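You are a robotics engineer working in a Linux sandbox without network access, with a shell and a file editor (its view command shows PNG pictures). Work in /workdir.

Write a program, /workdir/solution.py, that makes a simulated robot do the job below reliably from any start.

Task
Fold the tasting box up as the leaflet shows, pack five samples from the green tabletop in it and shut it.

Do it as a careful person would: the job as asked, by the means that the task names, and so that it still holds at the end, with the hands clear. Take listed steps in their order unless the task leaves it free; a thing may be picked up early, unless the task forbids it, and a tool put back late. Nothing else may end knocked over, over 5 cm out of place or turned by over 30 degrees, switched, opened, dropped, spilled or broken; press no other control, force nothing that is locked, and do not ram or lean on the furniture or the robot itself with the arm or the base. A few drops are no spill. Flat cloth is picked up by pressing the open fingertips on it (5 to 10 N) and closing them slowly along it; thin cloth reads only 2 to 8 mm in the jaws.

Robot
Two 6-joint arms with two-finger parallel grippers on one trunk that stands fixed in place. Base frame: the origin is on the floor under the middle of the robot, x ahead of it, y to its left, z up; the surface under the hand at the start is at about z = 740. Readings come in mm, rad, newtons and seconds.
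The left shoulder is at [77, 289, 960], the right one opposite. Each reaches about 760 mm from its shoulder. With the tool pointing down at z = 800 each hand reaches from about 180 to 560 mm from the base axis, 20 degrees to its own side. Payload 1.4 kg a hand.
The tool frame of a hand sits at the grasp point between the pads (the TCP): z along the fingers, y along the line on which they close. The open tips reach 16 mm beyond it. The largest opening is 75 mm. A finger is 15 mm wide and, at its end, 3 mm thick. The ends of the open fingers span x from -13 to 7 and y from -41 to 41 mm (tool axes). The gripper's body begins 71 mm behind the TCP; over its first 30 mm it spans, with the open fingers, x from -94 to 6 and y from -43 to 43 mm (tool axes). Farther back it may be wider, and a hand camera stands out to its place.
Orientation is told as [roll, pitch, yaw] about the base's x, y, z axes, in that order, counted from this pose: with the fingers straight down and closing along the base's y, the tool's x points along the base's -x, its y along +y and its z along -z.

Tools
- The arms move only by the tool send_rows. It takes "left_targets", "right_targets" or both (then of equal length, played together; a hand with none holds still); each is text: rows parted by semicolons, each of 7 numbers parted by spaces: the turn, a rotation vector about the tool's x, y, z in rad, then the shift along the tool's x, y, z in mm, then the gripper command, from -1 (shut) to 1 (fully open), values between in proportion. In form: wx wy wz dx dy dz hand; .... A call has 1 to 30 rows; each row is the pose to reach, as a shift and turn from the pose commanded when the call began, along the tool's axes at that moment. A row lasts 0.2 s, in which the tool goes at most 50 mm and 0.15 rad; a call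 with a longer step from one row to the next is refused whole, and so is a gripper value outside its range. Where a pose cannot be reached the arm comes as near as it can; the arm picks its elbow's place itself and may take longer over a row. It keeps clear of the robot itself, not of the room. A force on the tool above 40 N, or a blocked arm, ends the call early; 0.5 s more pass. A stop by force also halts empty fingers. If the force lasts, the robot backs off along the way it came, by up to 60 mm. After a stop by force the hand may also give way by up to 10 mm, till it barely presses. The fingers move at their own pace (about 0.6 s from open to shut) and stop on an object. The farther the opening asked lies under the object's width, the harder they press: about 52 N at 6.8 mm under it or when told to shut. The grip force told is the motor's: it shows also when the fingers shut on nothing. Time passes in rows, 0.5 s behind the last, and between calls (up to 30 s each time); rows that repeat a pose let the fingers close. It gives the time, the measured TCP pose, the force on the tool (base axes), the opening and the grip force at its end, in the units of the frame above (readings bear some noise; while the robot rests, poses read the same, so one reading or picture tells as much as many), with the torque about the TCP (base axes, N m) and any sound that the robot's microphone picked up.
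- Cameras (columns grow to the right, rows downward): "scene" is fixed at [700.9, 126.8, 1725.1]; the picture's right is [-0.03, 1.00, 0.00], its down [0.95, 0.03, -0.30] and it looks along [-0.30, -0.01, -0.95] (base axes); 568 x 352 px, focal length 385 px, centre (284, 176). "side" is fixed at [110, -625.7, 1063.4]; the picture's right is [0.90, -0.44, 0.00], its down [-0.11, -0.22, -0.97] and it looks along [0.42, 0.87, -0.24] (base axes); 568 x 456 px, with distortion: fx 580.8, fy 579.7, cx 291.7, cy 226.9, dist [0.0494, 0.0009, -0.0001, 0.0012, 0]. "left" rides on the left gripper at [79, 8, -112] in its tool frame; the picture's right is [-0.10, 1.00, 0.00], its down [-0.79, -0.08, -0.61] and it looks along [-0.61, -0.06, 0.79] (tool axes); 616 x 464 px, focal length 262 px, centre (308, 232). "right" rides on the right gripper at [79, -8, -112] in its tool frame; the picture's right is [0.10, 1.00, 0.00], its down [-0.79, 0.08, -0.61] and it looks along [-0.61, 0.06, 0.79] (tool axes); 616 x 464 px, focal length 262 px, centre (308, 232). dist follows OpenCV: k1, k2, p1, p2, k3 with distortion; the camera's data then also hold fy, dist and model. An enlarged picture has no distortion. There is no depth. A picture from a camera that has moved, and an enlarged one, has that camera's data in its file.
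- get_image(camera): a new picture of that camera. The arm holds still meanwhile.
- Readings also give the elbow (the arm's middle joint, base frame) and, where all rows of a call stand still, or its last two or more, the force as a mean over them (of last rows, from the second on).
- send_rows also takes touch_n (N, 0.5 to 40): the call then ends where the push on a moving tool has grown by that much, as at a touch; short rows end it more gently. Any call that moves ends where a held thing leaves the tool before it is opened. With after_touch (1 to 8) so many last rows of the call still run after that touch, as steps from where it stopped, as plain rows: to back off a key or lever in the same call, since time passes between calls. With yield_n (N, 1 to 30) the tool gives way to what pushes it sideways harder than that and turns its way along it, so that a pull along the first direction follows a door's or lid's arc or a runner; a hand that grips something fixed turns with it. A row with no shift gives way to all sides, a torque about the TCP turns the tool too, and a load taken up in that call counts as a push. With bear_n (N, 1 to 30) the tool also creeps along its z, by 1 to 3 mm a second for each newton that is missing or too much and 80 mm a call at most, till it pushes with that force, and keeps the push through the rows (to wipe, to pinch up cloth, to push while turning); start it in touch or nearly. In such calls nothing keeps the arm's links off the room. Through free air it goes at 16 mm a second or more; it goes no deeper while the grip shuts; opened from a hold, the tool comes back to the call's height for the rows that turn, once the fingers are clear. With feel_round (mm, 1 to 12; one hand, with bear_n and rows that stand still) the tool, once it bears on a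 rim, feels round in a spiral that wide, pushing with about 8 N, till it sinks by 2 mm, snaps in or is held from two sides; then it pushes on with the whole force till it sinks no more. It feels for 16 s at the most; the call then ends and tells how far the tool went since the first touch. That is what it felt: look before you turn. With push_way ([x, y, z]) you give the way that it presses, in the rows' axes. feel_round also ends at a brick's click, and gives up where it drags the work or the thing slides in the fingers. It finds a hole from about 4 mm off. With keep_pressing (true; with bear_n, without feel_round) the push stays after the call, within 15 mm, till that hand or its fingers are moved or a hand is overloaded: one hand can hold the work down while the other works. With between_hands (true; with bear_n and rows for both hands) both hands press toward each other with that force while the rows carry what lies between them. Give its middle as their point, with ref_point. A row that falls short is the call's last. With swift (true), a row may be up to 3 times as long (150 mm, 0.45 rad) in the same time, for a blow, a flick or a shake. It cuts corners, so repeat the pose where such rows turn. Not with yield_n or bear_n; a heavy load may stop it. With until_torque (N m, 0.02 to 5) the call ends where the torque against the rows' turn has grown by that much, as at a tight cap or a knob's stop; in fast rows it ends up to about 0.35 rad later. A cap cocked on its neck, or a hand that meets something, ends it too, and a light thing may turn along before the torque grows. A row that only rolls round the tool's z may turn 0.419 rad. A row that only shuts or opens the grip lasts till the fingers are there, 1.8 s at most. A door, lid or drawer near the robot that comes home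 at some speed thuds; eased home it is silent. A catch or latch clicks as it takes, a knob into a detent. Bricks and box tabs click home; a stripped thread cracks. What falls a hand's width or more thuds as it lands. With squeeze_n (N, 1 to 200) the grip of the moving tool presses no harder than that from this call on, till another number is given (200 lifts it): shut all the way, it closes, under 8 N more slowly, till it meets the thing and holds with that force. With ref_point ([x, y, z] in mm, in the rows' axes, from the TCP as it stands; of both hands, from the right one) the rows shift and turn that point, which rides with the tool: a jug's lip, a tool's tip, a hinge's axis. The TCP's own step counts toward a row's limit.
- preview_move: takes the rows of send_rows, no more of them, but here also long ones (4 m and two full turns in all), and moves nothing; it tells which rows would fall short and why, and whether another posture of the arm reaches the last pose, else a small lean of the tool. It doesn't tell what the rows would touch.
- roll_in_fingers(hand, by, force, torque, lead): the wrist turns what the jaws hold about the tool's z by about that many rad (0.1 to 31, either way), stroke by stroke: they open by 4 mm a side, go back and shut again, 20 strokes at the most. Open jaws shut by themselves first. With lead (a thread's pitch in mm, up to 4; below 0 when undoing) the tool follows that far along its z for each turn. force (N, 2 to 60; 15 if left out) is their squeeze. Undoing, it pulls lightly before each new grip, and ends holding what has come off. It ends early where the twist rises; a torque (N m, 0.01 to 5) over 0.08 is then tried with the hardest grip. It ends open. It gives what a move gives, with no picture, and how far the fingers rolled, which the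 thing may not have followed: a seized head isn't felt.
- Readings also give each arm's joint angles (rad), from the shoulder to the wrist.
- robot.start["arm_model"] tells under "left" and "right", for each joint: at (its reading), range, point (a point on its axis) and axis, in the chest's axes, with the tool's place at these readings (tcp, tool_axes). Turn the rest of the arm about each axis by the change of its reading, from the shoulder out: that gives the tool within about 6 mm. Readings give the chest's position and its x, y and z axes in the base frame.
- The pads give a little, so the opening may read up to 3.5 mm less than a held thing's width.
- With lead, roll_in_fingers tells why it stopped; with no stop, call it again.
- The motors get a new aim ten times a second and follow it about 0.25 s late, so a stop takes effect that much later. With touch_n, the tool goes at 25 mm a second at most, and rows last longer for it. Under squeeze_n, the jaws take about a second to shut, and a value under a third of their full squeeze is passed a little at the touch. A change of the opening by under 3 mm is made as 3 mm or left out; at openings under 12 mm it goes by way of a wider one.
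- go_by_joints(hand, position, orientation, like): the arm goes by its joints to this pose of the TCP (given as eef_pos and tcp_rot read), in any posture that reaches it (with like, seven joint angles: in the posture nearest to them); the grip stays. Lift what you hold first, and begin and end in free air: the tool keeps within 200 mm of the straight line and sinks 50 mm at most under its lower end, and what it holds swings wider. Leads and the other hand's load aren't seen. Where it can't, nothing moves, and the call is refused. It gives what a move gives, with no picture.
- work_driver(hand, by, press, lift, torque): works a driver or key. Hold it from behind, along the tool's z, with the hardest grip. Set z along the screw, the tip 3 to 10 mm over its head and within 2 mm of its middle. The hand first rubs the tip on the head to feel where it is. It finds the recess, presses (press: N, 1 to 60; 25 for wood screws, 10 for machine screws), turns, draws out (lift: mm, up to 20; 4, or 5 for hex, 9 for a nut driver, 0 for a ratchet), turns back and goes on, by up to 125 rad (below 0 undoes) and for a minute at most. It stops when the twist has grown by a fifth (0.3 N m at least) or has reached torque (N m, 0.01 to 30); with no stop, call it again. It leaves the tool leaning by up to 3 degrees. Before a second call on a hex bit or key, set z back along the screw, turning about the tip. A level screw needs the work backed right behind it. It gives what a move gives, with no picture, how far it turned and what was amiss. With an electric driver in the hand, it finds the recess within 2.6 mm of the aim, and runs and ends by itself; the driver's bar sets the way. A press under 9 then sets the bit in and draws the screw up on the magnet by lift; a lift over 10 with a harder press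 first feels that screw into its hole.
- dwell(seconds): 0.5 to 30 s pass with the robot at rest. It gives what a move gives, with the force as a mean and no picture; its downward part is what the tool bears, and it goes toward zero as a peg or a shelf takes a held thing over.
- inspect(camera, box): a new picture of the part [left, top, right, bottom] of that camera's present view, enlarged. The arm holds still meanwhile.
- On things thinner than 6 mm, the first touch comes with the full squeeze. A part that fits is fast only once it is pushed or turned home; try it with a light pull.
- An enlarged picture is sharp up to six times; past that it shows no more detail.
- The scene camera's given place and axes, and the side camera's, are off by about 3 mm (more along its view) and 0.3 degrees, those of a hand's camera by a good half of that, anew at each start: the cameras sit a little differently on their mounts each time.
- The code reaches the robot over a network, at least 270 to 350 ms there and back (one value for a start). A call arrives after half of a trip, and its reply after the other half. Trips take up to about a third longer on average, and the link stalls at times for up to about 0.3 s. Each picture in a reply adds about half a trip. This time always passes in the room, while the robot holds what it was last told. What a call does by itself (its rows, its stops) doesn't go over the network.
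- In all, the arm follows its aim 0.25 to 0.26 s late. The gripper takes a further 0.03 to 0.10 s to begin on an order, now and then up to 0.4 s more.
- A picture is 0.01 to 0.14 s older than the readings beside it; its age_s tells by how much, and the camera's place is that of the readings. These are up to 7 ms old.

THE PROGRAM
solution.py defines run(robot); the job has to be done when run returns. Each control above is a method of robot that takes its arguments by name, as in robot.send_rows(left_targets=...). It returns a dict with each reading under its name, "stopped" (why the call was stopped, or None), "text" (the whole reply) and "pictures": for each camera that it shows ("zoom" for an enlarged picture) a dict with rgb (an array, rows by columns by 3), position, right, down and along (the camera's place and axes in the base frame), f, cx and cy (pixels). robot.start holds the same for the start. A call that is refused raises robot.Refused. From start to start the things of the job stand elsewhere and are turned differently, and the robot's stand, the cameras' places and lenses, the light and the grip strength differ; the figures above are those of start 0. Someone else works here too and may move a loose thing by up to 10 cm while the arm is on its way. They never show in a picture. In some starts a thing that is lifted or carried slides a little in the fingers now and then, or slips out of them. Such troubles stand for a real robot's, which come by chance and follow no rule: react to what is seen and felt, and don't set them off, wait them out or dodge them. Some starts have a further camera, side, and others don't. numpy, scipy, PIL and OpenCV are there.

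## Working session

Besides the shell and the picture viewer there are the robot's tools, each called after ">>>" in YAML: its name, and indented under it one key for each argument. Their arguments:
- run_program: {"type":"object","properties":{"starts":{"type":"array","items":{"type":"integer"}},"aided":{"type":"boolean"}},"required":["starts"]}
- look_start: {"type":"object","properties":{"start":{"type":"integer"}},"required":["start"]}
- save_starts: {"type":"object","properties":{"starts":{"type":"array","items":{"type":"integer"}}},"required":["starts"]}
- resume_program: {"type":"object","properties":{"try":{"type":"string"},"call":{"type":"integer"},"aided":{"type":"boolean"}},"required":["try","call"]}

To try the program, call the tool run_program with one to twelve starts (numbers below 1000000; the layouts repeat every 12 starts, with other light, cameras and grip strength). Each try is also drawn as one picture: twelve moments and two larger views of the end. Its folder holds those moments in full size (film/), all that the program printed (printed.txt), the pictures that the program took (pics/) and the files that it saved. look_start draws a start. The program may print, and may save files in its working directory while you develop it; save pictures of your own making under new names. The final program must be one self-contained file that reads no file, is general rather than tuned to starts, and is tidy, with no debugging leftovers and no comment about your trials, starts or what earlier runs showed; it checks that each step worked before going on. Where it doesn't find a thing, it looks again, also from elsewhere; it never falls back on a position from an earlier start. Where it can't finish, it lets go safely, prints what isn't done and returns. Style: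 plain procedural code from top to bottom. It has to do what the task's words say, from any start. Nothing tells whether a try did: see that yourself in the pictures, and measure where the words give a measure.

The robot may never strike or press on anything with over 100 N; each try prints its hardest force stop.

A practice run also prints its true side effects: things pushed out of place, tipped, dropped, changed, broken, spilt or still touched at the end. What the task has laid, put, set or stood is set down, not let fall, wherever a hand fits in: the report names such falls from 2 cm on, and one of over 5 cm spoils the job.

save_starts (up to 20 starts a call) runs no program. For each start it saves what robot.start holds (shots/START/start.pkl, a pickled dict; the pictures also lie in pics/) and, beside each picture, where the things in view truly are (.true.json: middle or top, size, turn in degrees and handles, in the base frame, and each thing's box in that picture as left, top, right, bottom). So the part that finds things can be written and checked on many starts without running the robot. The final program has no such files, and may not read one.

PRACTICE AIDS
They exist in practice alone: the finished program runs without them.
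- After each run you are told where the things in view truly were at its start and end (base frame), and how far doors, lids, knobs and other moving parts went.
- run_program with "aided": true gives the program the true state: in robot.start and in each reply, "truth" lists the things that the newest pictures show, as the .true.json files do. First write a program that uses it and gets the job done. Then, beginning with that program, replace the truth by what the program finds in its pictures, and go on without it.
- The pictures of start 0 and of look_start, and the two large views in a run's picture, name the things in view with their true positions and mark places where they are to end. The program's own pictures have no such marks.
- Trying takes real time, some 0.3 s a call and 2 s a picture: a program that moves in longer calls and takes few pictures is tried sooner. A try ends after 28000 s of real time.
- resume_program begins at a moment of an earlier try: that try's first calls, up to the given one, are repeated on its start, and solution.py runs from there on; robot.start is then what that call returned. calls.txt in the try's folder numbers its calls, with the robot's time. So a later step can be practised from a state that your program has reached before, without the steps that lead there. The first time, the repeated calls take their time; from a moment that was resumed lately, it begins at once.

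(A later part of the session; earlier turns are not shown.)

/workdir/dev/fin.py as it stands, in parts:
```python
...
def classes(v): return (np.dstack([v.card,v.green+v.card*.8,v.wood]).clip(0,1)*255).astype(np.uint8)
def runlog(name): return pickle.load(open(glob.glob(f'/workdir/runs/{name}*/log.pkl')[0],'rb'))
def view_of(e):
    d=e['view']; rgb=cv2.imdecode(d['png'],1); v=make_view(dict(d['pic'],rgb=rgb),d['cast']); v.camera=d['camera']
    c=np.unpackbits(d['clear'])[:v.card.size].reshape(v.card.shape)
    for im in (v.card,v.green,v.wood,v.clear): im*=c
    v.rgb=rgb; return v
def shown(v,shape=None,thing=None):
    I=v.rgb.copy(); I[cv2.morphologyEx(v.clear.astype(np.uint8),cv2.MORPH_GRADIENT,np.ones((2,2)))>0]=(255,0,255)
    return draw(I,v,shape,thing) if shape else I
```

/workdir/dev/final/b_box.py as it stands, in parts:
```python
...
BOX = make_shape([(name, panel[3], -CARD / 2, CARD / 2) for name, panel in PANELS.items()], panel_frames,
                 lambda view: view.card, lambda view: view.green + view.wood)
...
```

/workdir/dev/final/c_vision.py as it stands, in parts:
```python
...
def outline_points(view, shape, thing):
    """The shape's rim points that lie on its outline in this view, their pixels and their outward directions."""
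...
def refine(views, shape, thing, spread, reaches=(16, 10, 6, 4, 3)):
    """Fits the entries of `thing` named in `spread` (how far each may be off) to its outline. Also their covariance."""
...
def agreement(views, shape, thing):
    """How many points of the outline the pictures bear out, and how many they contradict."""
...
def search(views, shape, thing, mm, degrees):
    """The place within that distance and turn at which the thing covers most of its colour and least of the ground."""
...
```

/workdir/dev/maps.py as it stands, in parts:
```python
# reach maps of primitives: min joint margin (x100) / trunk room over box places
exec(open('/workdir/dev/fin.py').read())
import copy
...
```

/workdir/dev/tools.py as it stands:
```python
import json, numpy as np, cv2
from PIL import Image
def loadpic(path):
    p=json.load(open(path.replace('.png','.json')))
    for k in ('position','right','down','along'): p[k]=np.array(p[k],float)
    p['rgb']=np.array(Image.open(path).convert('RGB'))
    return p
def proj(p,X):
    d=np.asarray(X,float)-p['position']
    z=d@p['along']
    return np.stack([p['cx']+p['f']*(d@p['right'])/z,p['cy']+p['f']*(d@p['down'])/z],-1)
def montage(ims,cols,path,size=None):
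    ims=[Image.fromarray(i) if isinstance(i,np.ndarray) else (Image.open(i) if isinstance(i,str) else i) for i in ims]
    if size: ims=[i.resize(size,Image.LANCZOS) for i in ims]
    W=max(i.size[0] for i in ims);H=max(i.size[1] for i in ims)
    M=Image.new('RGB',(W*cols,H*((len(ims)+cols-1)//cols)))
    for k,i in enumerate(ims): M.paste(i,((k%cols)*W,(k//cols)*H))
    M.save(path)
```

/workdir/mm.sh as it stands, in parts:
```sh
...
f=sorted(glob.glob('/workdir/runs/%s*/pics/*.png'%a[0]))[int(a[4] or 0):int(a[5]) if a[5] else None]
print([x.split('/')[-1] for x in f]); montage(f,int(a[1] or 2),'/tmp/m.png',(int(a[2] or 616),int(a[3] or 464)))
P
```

```bash
cd /workdir && cat > /tmp/v.py <<'E'
exec(open('/workdir/dev/fin.py').read())
# v.py RUN n1 n2 ...: logged views with the fitted outline (from the next look)
g=runlog(sys.argv[1])['log']; ims=[]
for n in map(int,sys.argv[2:]):
    i=[k for k,e in enumerate(g) if e['n']==n][0]; e=g[i]; v=view_of(e)
    box=next((x['box'] for x in g[i:i+4] if 'box' in x), e['view']['box'])
    I=shown(v,BOX,box) if box else shown(v); C=classes(v)
    cv2.putText(I,str(n),(5,20),0,.6,(0,255,255),2)
    ims.append(cv2.resize(I,(560,380))); 
    if os.environ.get('C'): ims.append(cv2.resize(C,(560,380)))
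while len(ims)%3 and len(ims)>3: ims.append(ims[0]*0)
cv2.imwrite('/tmp/m.png',np.vstack([np.hstack(ims[i:i+3]) for i in range(0,len(ims),3)])[...,::-1])
E
sed -i '1a import os' /tmp/v.py; cp /tmp/v.py dev/v.py
python3 - <<'E'
import pickle
for s in (0,1):
    g=pickle.load(open(f'/workdir/runs/048_start{s}/log.pkl','rb'))['log']
    print([(e['n'],e['view']['cam'][0]) for e in g if 'view' in e and (s==0 or e['n']>69)])
E
C=1 python3 dev/v.py 048_start0 2 4 6
```

```text
[(2, 's'), (4, 's'), (6, 's')]
[(71, 'l'), (72, 's'), (73, 's'), (76, 's'), (80, 'l'), (81, 's'), (82, 's'), (85, 's'), (87, 'l'), (88, 's'), (89, 's'), (92, 's'), (96, 'l'), (97, 's'), (98, 's'), (101, 's'), (103, 'l'), (104, 's'), (105, 's'), (108, 's'), (112, 'l'), (113, 's'), (114, 's'), (117, 's'), (119, 'l'), (120, 's'), (121, 's'), (124, 's'), (128, 'l'), (129, 's'), (130, 's'), (133, 's'), (135, 'l'), (136, 's'), (137, 's'), (140, 's')]
```

View /tmp/m.png

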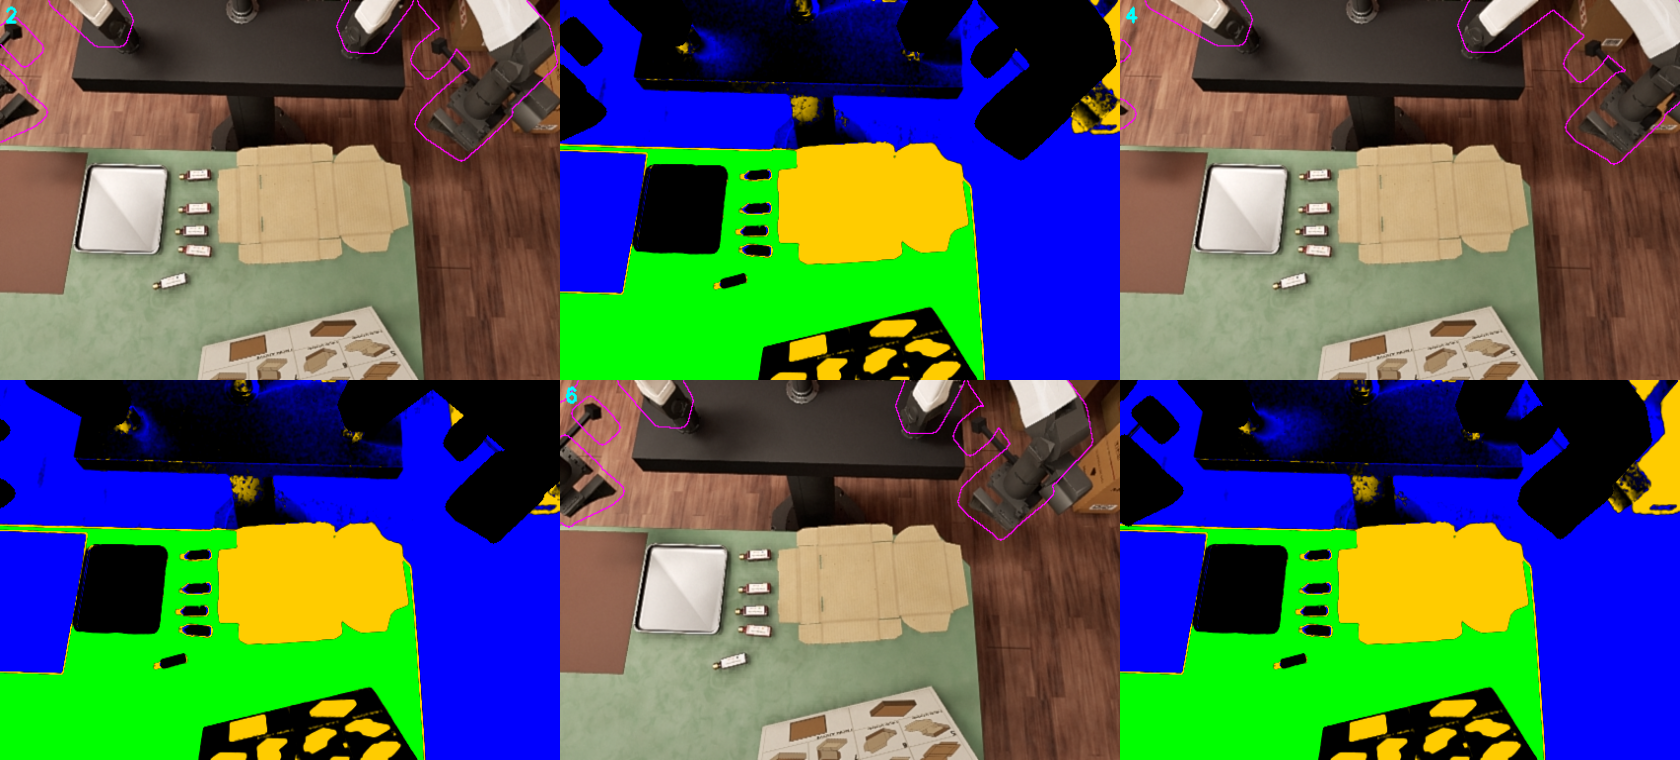

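```bash
cd /workdir && cat > /tmp/t.py <<'E'
exec(open('/workdir/dev/fin.py').read())
g=runlog('048_start0')['log']; v=view_of(g[1])
for d in (45,180):
    b=search([v],BOX,dict(x=430,y=90,yaw=0),260,d); print(b)
    b=refine([v],BOX,b,dict(x=20,y=20,yaw=6),(8,5,3,3))[0]; print(b,agreement([v],BOX,b),len(outline_points(v,BOX,b)[0]))
g=runlog('048_start1')['log']; E={e['n']:e for e in g}
b=dict(x=449,y=137,yaw=7)
for n in (71,72,73,76):
    v=view_of(E[n]); print(n,agreement([v],BOX,b),len(outline_points(v,BOX,b)[0]), refine([v],BOX,b,dict(x=12,y=12,yaw=5))[0])
E
python3 /tmp/t.py; C=1 python3 dev/v.py 048_start1 71 72 73
```

```text
{'x': np.float64(417.0), 'y': np.float64(142.0), 'yaw': np.float64(4.428571428571431)}
{'x': 422.1697228117104, 'y': 136.79267803614226, 'yaw': 4.728062082424596} (375, 128) 579
{'x': np.float64(417.0), 'y': np.float64(142.0), 'yaw': np.float64(6.0)}
{'x': 422.1701753619156, 'y': 136.79176567097764, 'yaw': 4.73050400690614} (375, 128) 579
71 (91, 1) 197 {'x': 449.0168524296911, 'y': 136.01989829473462, 'yaw': 6.629422048859068}
72 (337, 166) 585 {'x': 449.2852168168499, 'y': 137.56881376653885, 'yaw': 7.290541737252638}
73 (422, 50) 590 {'x': 449.43223929557905, 'y': 137.97298119567213, 'yaw': 7.326630155446601}
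76 (520, 53) 590 {'x': 449.35913617496647, 'y': 137.74615849562977, 'yaw': 7.317645761468992}
```

View /tmp/m.png

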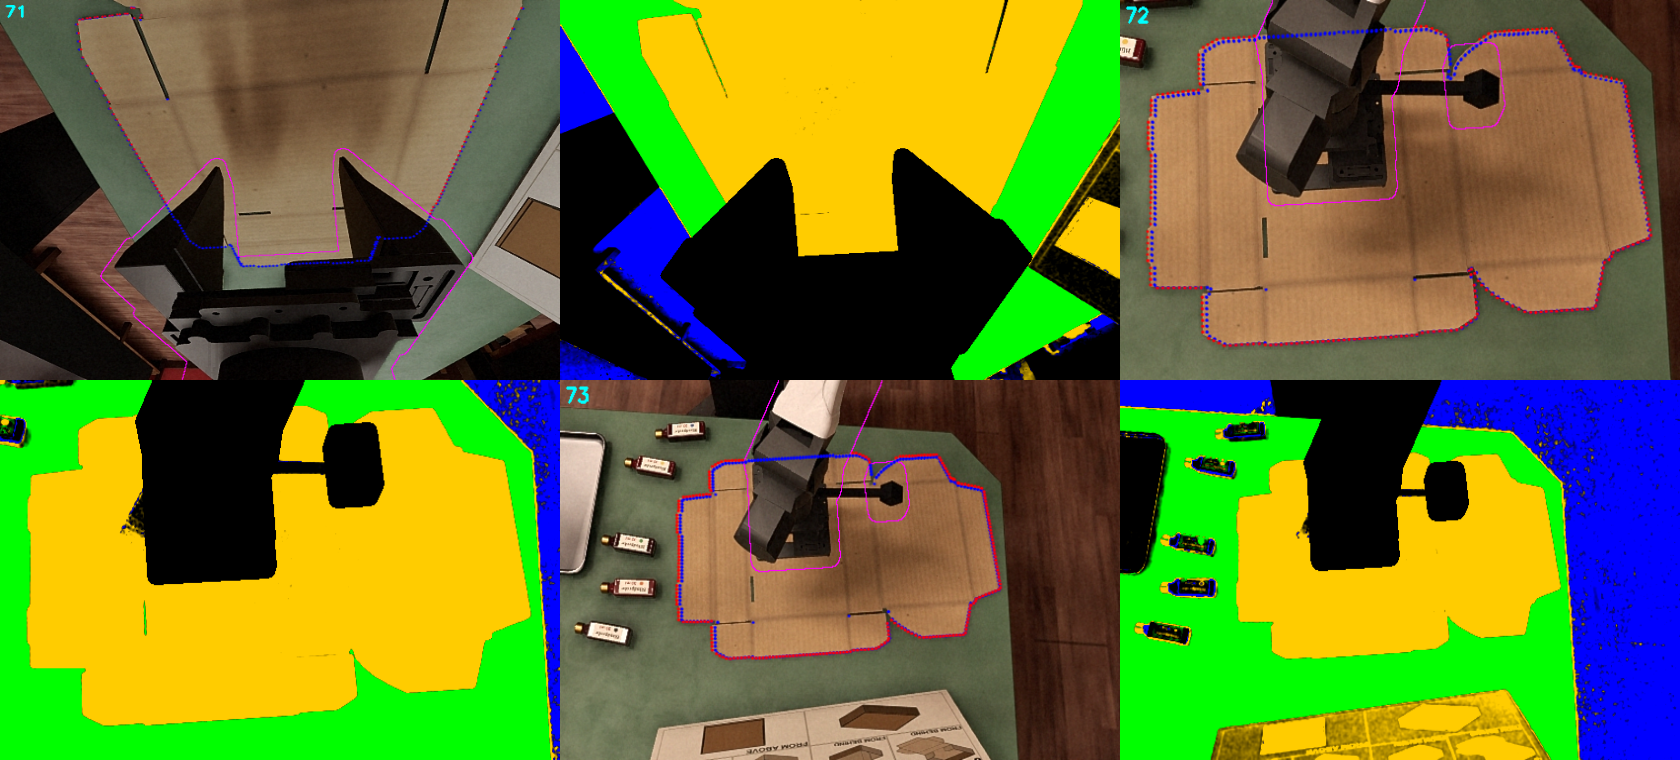

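```bash
cd /workdir && sed -n '11,75p' runs/048_start5/verb.txt | sed 's/TRUE \[(\[//; s/\.0//g' | cut -c1-150 | grep -v "let_go" | head -52; grep -n "def carry" -A32 dev/f_fold_carry.bak
```

```text
 167 ==== #68 place_blank
 167 place x=430 y=200 yaw=0 room 169
 176   #69 slide l[-4 69 58] e[-39  34 -12] F[-5  2  1] w75 N0 | 530, 31, 741], 20, 0)] 
 176 #71 look l moved 1: x=531 y=36 yaw=20 | 530, 31, 741], 20, 0)] 
 179 #73 look moved 1: x=530 y=37 yaw=20 | 530, 31, 741], 20, 0)] 
 183   #75 slide l[-49  34  64] e[-4 -1 -6] F[10 -6 -1] w75 N0 | 530, 31, 741], 20, 0)] 
 183 #77 look l moved 1: x=532 y=36 yaw=20 | 530, 31, 741], 20, 0)] 
 193   #79 slide l[-73 230   3] e[-3 -7  0] F[ 5 -6  8] w75 N0 | 439, 179, 741], 3, 0)] 
 194   #80 slide l[-41  32  70] e[ 4 -3  0] F[ 0  0 -3] w75 N0 | 439, 180, 742], 3, 0)] 
 194 #82 look l moved 21: x=440 y=182 yaw=3 | 439, 180, 742], 3, 0)] 
 197   #83 slide l[-13  38  69] e[-3  3 -1] F[-6  4  1] w75 N0 | 439, 180, 742], 3, 0)] 
 197 #85 look l moved 1: x=439 y=183 yaw=3 | 439, 180, 742], 3, 0)] 
 202   #86 slide l[-15  44   3] e[ 2 -8  0] F[ 4 -6  7] w75 N0 | 435, 187, 741], 2, 0)] 
 204   #87 slide l[-6 33 69] e[ 4 -2 -1] F[ 0 -2 -3] w75 N0 | 435, 188, 741], 2, 0)] 
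 204 #89 look l moved 12: x=436 y=190 yaw=2 | 435, 188, 741], 2, 0)] 
 204 ==== #89 raise_sides
 204 place x=430 y=200 yaw=0 room 169
 208   #90 raise_side l[112   9  67] e[-2 -1  1] F[-15   3  -1] w75 N0 | 435, 188, 741], 2, 0)] 
 208 #92 look l moved 1: x=436 y=190 yaw=2 fs=5 | 435, 188, 741], 2, 0)] 
 213   #93 rock_side l[117   6   0] e[ 0 -4 -2] F[-5  0  8] w75 N0 | 435, 188, 741], 2, 0)] 
 215   #94 rock_side l[113   6  -1] e[-1 -4  0] F[ 1  0 21] w67.5 N14 | 436, 188, 741], 2, 0)] 
 218   #95 rock_side l[109   7   9] e[-2 -3  1] F[ 4 -1 20] w66 N13 | 436, 188, 741], 2, 0)] fs=22
 220   #96 rock_side l[103   6  12] e[-5 -4 -3] F[ 1 -1 16] w46.5 N0 | 435, 187, 741], 2, 0)] fs=12
 224   #97 raise_side l[114   9  58] e[ 0 -1 -8] F[11 -3 -1] w75 N0 | 433, 187, 742], 2, 0)] fs=12
 224 #99 look l moved 1: x=435 y=190 yaw=2 fs=9 | 433, 187, 742], 2, 0)] fs=12
 229   #100 rock_side l[116   6   0] e[ 0 -4 -2] F[ 1 -2 10] w75 N0 | 433, 187, 741], 2, 0)] fs=12 l=-1
 231   #101 rock_side l[113   7  -1] e[-1 -3  0] F[ 3 -1 21] w66 N12 | 435, 188, 741], 2, 0)] fs=13 l=-1
 233   #102 rock_side l[108   7   8] e[-2 -3  0] F[ 3  0 21] w63.6 N8 | 435, 188, 741], 2, 0)] fs=34 l=-1
 235   #103 rock_side l[106   7  13] e[-1 -3 -1] F[ 1 -1 16] w51.6 N3 | 429, 188, 741], 2, 0)] fs=43 l=-1
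 237   #104 rock_side l[106   7  16] e[ 6 -3  1] F[ 3 -1 11] w46.2 N12 | 427, 188, 741], 1, 0)] fs=48 l=-1
 241   #105 raise_side l[115   9  58] e[ 1 -1 -8] F[13 -5  0] w74.7 N0 | 426, 188, 742], 1, 0)] fs=20
 241 #107 look l moved 8: x=428 y=190 yaw=1 fs=13 | 426, 188, 742], 1, 0)] fs=20
 246   #108 rock_side l[116  10   0] e[ 0  0 -2] F[ 3 -1 11] w74.7 N0 | 426, 188, 741], 1, 0)] fs=20 l=-1
 249   #109 rock_side l[111   8  -2] e[-1 -2  0] F[ 2 -1 21] w64.8 N14 | 428, 188, 741], 1, 0)] fs=20
 251   #110 rock_side l[107  10   8] e[-2  0  0] F[ 2  0 20] w60.9 N9 | 428, 188, 741], 1, 0)] fs=42
 253   #111 rock_side l[108   9  12] e[ 3 -1 -2] F[ 2  0 15] w44.4 N6 | 422, 188, 741], 1, 0)] fs=52
 254   #112 rock_side l[106  10  15] e[9 0 3] F[ 6  0 10] w43.8 N12 | 422, 188, 741], 1, 0)] fs=63 l=-1
 259   #113 raise_side l[116   8  61] e[ 2 -2 -5] F[12 -4 -1] w75 N0 | 423, 187, 742], 1, 0)] fs=27
 259 #115 look l moved 4: x=423 y=189 yaw=1 fs=24 | 423, 187, 742], 1, 0)] fs=27
 263   #116 rock_side l[113   8   0] e[ 0 -2 -2] F[ 0  0 10] w75 N0 | 423, 187, 741], 1, 0)] fs=27
 266   #117 rock_side l[110   8  -1] e[ 0 -2  0] F[ 6 -1 21] w65.1 N14 | 425, 187, 741], 1, 0)] fs=28
 268   #118 rock_side l[105   8   8] e[-2 -2  0] F[ 2  0 20] w57.6 N4 | 424, 187, 741], 1, 0)] fs=52
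 270   #119 rock_side l[105   8  11] e[ 3 -2 -2] F[ 3 -1 15] w42 N13 | 417, 187, 741], 0, 0)] fs=59 l=-1
 272   #120 rock_side l[103   8  16] e[ 9 -2  4] F[ 5  0 10] w38.1 N8 | 417, 187, 741], 0, 0)] fs=72 l=-1
 276   #121 raise_side l[110   9  60] e[-4 -1 -6] F[ 3 -2 -3] w74.7 N0 | 418, 186, 742], 0, 0)] fs=32 l=-1
 276 #123 look l moved 5: x=419 y=189 yaw=0 fs=31 | 418, 186, 742], 0, 0)] fs=32 l=-1
 281   #124 rock_side l[111  10   0] e[ 0  0 -1] F[-3  1 10] w74.7 N0 | 418, 186, 741], 0, 0)] fs=32 l=-1
 285   #125 rock_side l[97 10 -1] e[-10   0   0] F[ 1 -1 21] w37.2 N8 | 422, 186, 741], 0, 0)] fs=68
 287   #126 rock_side l[87 11  3] e[-9  1 -1] F[ 2 -1 21] w21.9 N10 | 422, 186, 741], 0, 0)] fs=103
 291   #127 raise_side l[116   8  61] e[ 2 -2 -5] F[11 -3 -1] w74.7 N0 | 418, 186, 742], 0, 0)] fs=50
 291 #129 look l moved 1: x=418 y=189 yaw=-0 fs=50 | 418, 186, 742], 0, 0)] fs=50
 297   #130 crease_side l[90 11  0] e[-1  1 -3] F[-3  1 22] w74.7 N0 | 416, 186, 741], 0, 0)] fs=50
181:def carry(s, goal):
182-    """Slides the box to a goal by a raised side, by the way that keeps farthest from other things."""
183-    def between(a, b, part):
184-        return {**a, **{key: a[key] + (b[key] - a[key]) * part for key in PLACE}}
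185-
186-    def room(via):
187-        return min(room_around(between(a, b, part)) for a, b in ((S.box, via), (via, goal)) for part in (0.2, 0.4, 0.6, 0.8))
188-
189-    S.doubt = ()
190-    take_side(s)
191-    via = max([between(S.box, goal, 0.5), {**S.box, 'y': goal['y']}, {**goal, 'y': S.box['y']},
192-               {**S.box, 'y': goal['y'], 'yaw': goal['yaw']}], key=lambda via: min(room(via), 20))
193-    grip = inv(frame_of(S.box)) @ S.arm[L].aim
194-    for box in (S.box, via, goal):
195-        glide(L, shift(0, 0, 4) @ frame_of(box) @ grip, 15, 0.06)
196-    glide(L, frame_of(goal) @ grip, 4)
197-    wait(L, 2)
198-    wait(L, 3, 40)
199-    rise(L, 75)
200-    S.box.update({key: goal[key] for key in PLACE})
201-    look(L)
202-
203-
204-def is_near(goal, mm, degrees):
205-    return np.hypot(S.box['x'] - goal['x'], S.box['y'] - goal['y']) < mm and abs(S.box['yaw'] - goal['yaw']) < degrees
206-
207-
208-def work_on_sides():
209-    down = [s for s in (NEAR, FAR) if not is_up(s)]
210-    ready = [s for s in down if can_raise(s, S.box)]
211-    if ready:
212-        raise_side(ready[0])
213-    elif len(down) == 1:
```

```bash
cd /workdir && sed -n '76,200p' runs/048_start5/verb.txt | sed 's/TRUE \[(\[//; s/\.0//g' | cut -c1-130 | grep -v "let_go" | head -24; sed -n '208,235p' dev/f_fold_carry.bak; cat > /tmp/t.py <<'E'
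exec(open('/workdir/dev/fin.py').read())
g=runlog('048_start0')['log']; v=view_of(g[1])
b=refine([v],BOX,dict(x=422,y=137,yaw=5),dict(x=20,y=20,yaw=6,z=20),(8,5,3,3))[0]; print(b,agreement([v],BOX,b))
for r in ('048_start1','048_start5','048_start7','047_start2'):
    g=runlog(r)['log']; e=[e for e in g if 'view' in e][1]; v=view_of(e); b=[e for e in g if 'view' in e][3]['view']['box']
    b1=refine([v],BOX,b,dict(x=20,y=20,yaw=6,z=20),(8,5,3,3)); print(r,b,agreement([v],BOX,b),b1[0],np.sqrt(np.diag(b1[1])),agreement([v],BOX,b1[0]))
    b1=refine([v],BOX,b,dict(x=20,y=20,yaw=6,z=20,tilt=.4,roll=.4),(8,5,3,3)); print('    ',{k:round(x,1) for k,x in b1[0].items()},np.sqrt(np.diag(b1[1])),agreement([v],BOX,b1[0]))
E
python3 /tmp/t.py
```

```text
 345 #148 look l moved 18: x=418 y=174 yaw=-1 fs=75 | 419, 171, 742], -1, 0)] fs=83
 347   #149 slide l[-11  33  67] e[-1 -2 -3] F[ 7 -4 -1] w74.7 N0 | 419, 171, 742], -1, 0)] fs=83
 347 #151 look l moved 1: x=419 y=174 yaw=-1 fs=84 | 419, 171, 742], -1, 0)] fs=83
 352   #152 slide l[-11  30   3] e[-12   9   0] F[-8  6 11] w74.1 N0 | 419, 171, 741], -1, 0)] fs=83
 354   #153 slide l[-8 35 68] e[ 2  0 -2] F[-1  0 -2] w74.7 N0 | 419, 171, 742], -1, 0)] fs=83
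 354 #155 look l moved 17: x=419 y=173 yaw=-1 fs=76 | 419, 171, 742], -1, 0)] fs=83
 357   #156 slide l[-11  33  68] e[-1 -2 -2] F[ 6 -4 -2] w74.7 N0 | 419, 171, 742], -1, 0)] fs=83
 357 #158 look l moved 1: x=419 y=174 yaw=-1 fs=84 | 419, 171, 742], -1, 0)] fs=83
 362   #159 slide l[-12  30   3] e[-12   9   0] F[-9  6 12] w74.1 N0 | 419, 171, 741], -1, 0)] fs=83
 364   #160 slide l[-5 35 70] e[5 0 0] F[ 0  1 -2] w74.7 N0 | 420, 170, 741], -1, 0)] fs=83
 364 #162 look l moved 16: x=420 y=173 yaw=-1 fs=75 | 420, 170, 741], -1, 0)] fs=83
 366   #163 slide l[-11  33  68] e[-1 -2 -2] F[ 6 -3 -2] w74.7 N0 | 420, 170, 741], -1, 0)] fs=83
 366 #165 look l moved 1: x=420 y=173 yaw=-1 fs=84 | 420, 170, 741], -1, 0)] fs=83
 372   #166 slide l[-12  30   3] e[-11   9   0] F[-9  6 12] w74.1 N0 | 420, 170, 741], -1, 0)] fs=83
 373   #167 slide l[-6 35 69] e[ 4  0 -1] F[ 1  1 -2] w74.7 N0 | 421, 170, 741], -1, 0)] fs=83
 373 #169 look l moved 15: x=421 y=172 yaw=-1 fs=76 | 421, 170, 741], -1, 0)] fs=83
 376   #170 slide l[-11  33  69] e[-1 -2 -1] F[ 7 -4 -2] w74.7 N0 | 421, 170, 741], -1, 0)] fs=83
 376 #172 look l moved 0: x=421 y=172 yaw=-1 fs=84 | 421, 170, 741], -1, 0)] fs=83
 381   #173 slide l[-11  31   3] e[-10   8   0] F[-8  6 12] w74.4 N0 | 421, 170, 741], -1, 0)] fs=83
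 383   #174 slide l[-7 35 68] e[ 3  0 -2] F[ 0  1 -3] w74.7 N0 | 421, 169, 741], -1, 0)] fs=83
 383 #176 look l moved 15: x=421 y=172 yaw=-1 fs=76 | 421, 169, 741], -1, 0)] fs=83
 383 STUCK placing the blank
def work_on_sides():
    down = [s for s in (NEAR, FAR) if not is_up(s)]
    ready = [s for s in down if can_raise(s, S.box)]
    if ready:
        raise_side(ready[0])
    elif len(down) == 1:
        carry(-down[0], best_place(lambda box: all(can_raise(down[0], {**box, 'x': box['x'] + d}) for d in (-8, 8))))
    else:
        raise Stuck('neither side is in reach')


def raise_sides():
    persist('raising the sides', lambda: is_up(NEAR) and is_up(FAR), work_on_sides, 8)


def bring_to_work_place():
    goal = best_place(lambda box: True)
    persist('moving the box', lambda: is_near(goal, 14, 6), lambda: carry(NEAR, goal))


def ear(s, e):
    return f"{END[s]} {'front' if e < 0 else 'back'} ear"


def press_strip(s):
    """The right hand presses the inner wall's strip, at this end, to the table."""
    point, yaw, lean = ((78, -168), 20, (3, -32)) if s == FAR else ((-75, -168), 135, (-15, -25))
    lean = next(((lean[0] - more, lean[1]) for more in range(0, 40, 3)
{'x': 424.52370427338786, 'y': 139.11954725835344, 'yaw': 4.846916208867333, 'z': 19.971902193733207} (479, 12)
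048_start1 {'x': 449.1785457308263, 'y': 137.614351394994, 'yaw': 7.281932641759899} (387, 211) {'x': 451.2734225602398, 'y': 134.35041256041595, 'yaw': 7.300780067322376, 'z': 11.698392334337667} [0.2  0.17 0.05 0.61] (593, 6)
     {'x': 451.2, 'y': 134.3, 'yaw': 7.3, 'z': 11.5, 'tilt': 0.1, 'roll': 0.2} [0.22 0.23 0.07 0.81 0.22 0.21] (566, 4)
048_start5 {'x': 530.3202590135317, 'y': 36.40744330759324, 'yaw': 19.856724558325123} (583, 2) {'x': 529.7317321684139, 'y': 35.96616448549317, 'yaw': 19.841266306979957, 'z': 6.876027556020168} [0.24 0.22 0.07 0.83] (583, 7)
     {'x': 529.7, 'y': 35.9, 'yaw': 19.8, 'z': 6.9, 'tilt': 0.0, 'roll': 0.0} [0.24 0.26 0.08 0.9  0.27 0.32] (583, 7)
048_start7 {'x': 343.42586061857446, 'y': 40.94843286952411, 'yaw': -20.65854970109345} (541, 20) {'x': 344.1798241940579, 'y': 40.08113955693409, 'yaw': -20.75512251385716, 'z': 12.515993834701215} [0.27 0.23 0.07 1.14] (539, 10)
     {'x': 344.2, 'y': 40.1, 'yaw': -20.8, 'z': 12.5, 'tilt': -0.0, 'roll': 0.0} [0.27 0.26 0.08 1.21 0.31 0.33] (538, 10)
047_start2 {'x': 338.0937187391072, 'y': 120.38871030548783, 'yaw': 11.525756609108544} (365, 91) {'x': 333.9669391295812, 'y': 120.19533834765129, 'yaw': 11.556618122271281, 'z': 10.999791810251706} [0.32 0.22 0.06 0.93] (457, 7)
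     {'x': 334.1, 'y': 120.2, 'yaw': 11.6, 'z': 10.5, 'tilt': 0.1, 'roll': -0.2} [0.42 0.24 0.09 1.38 0.28 0.27] (460, 7)
```

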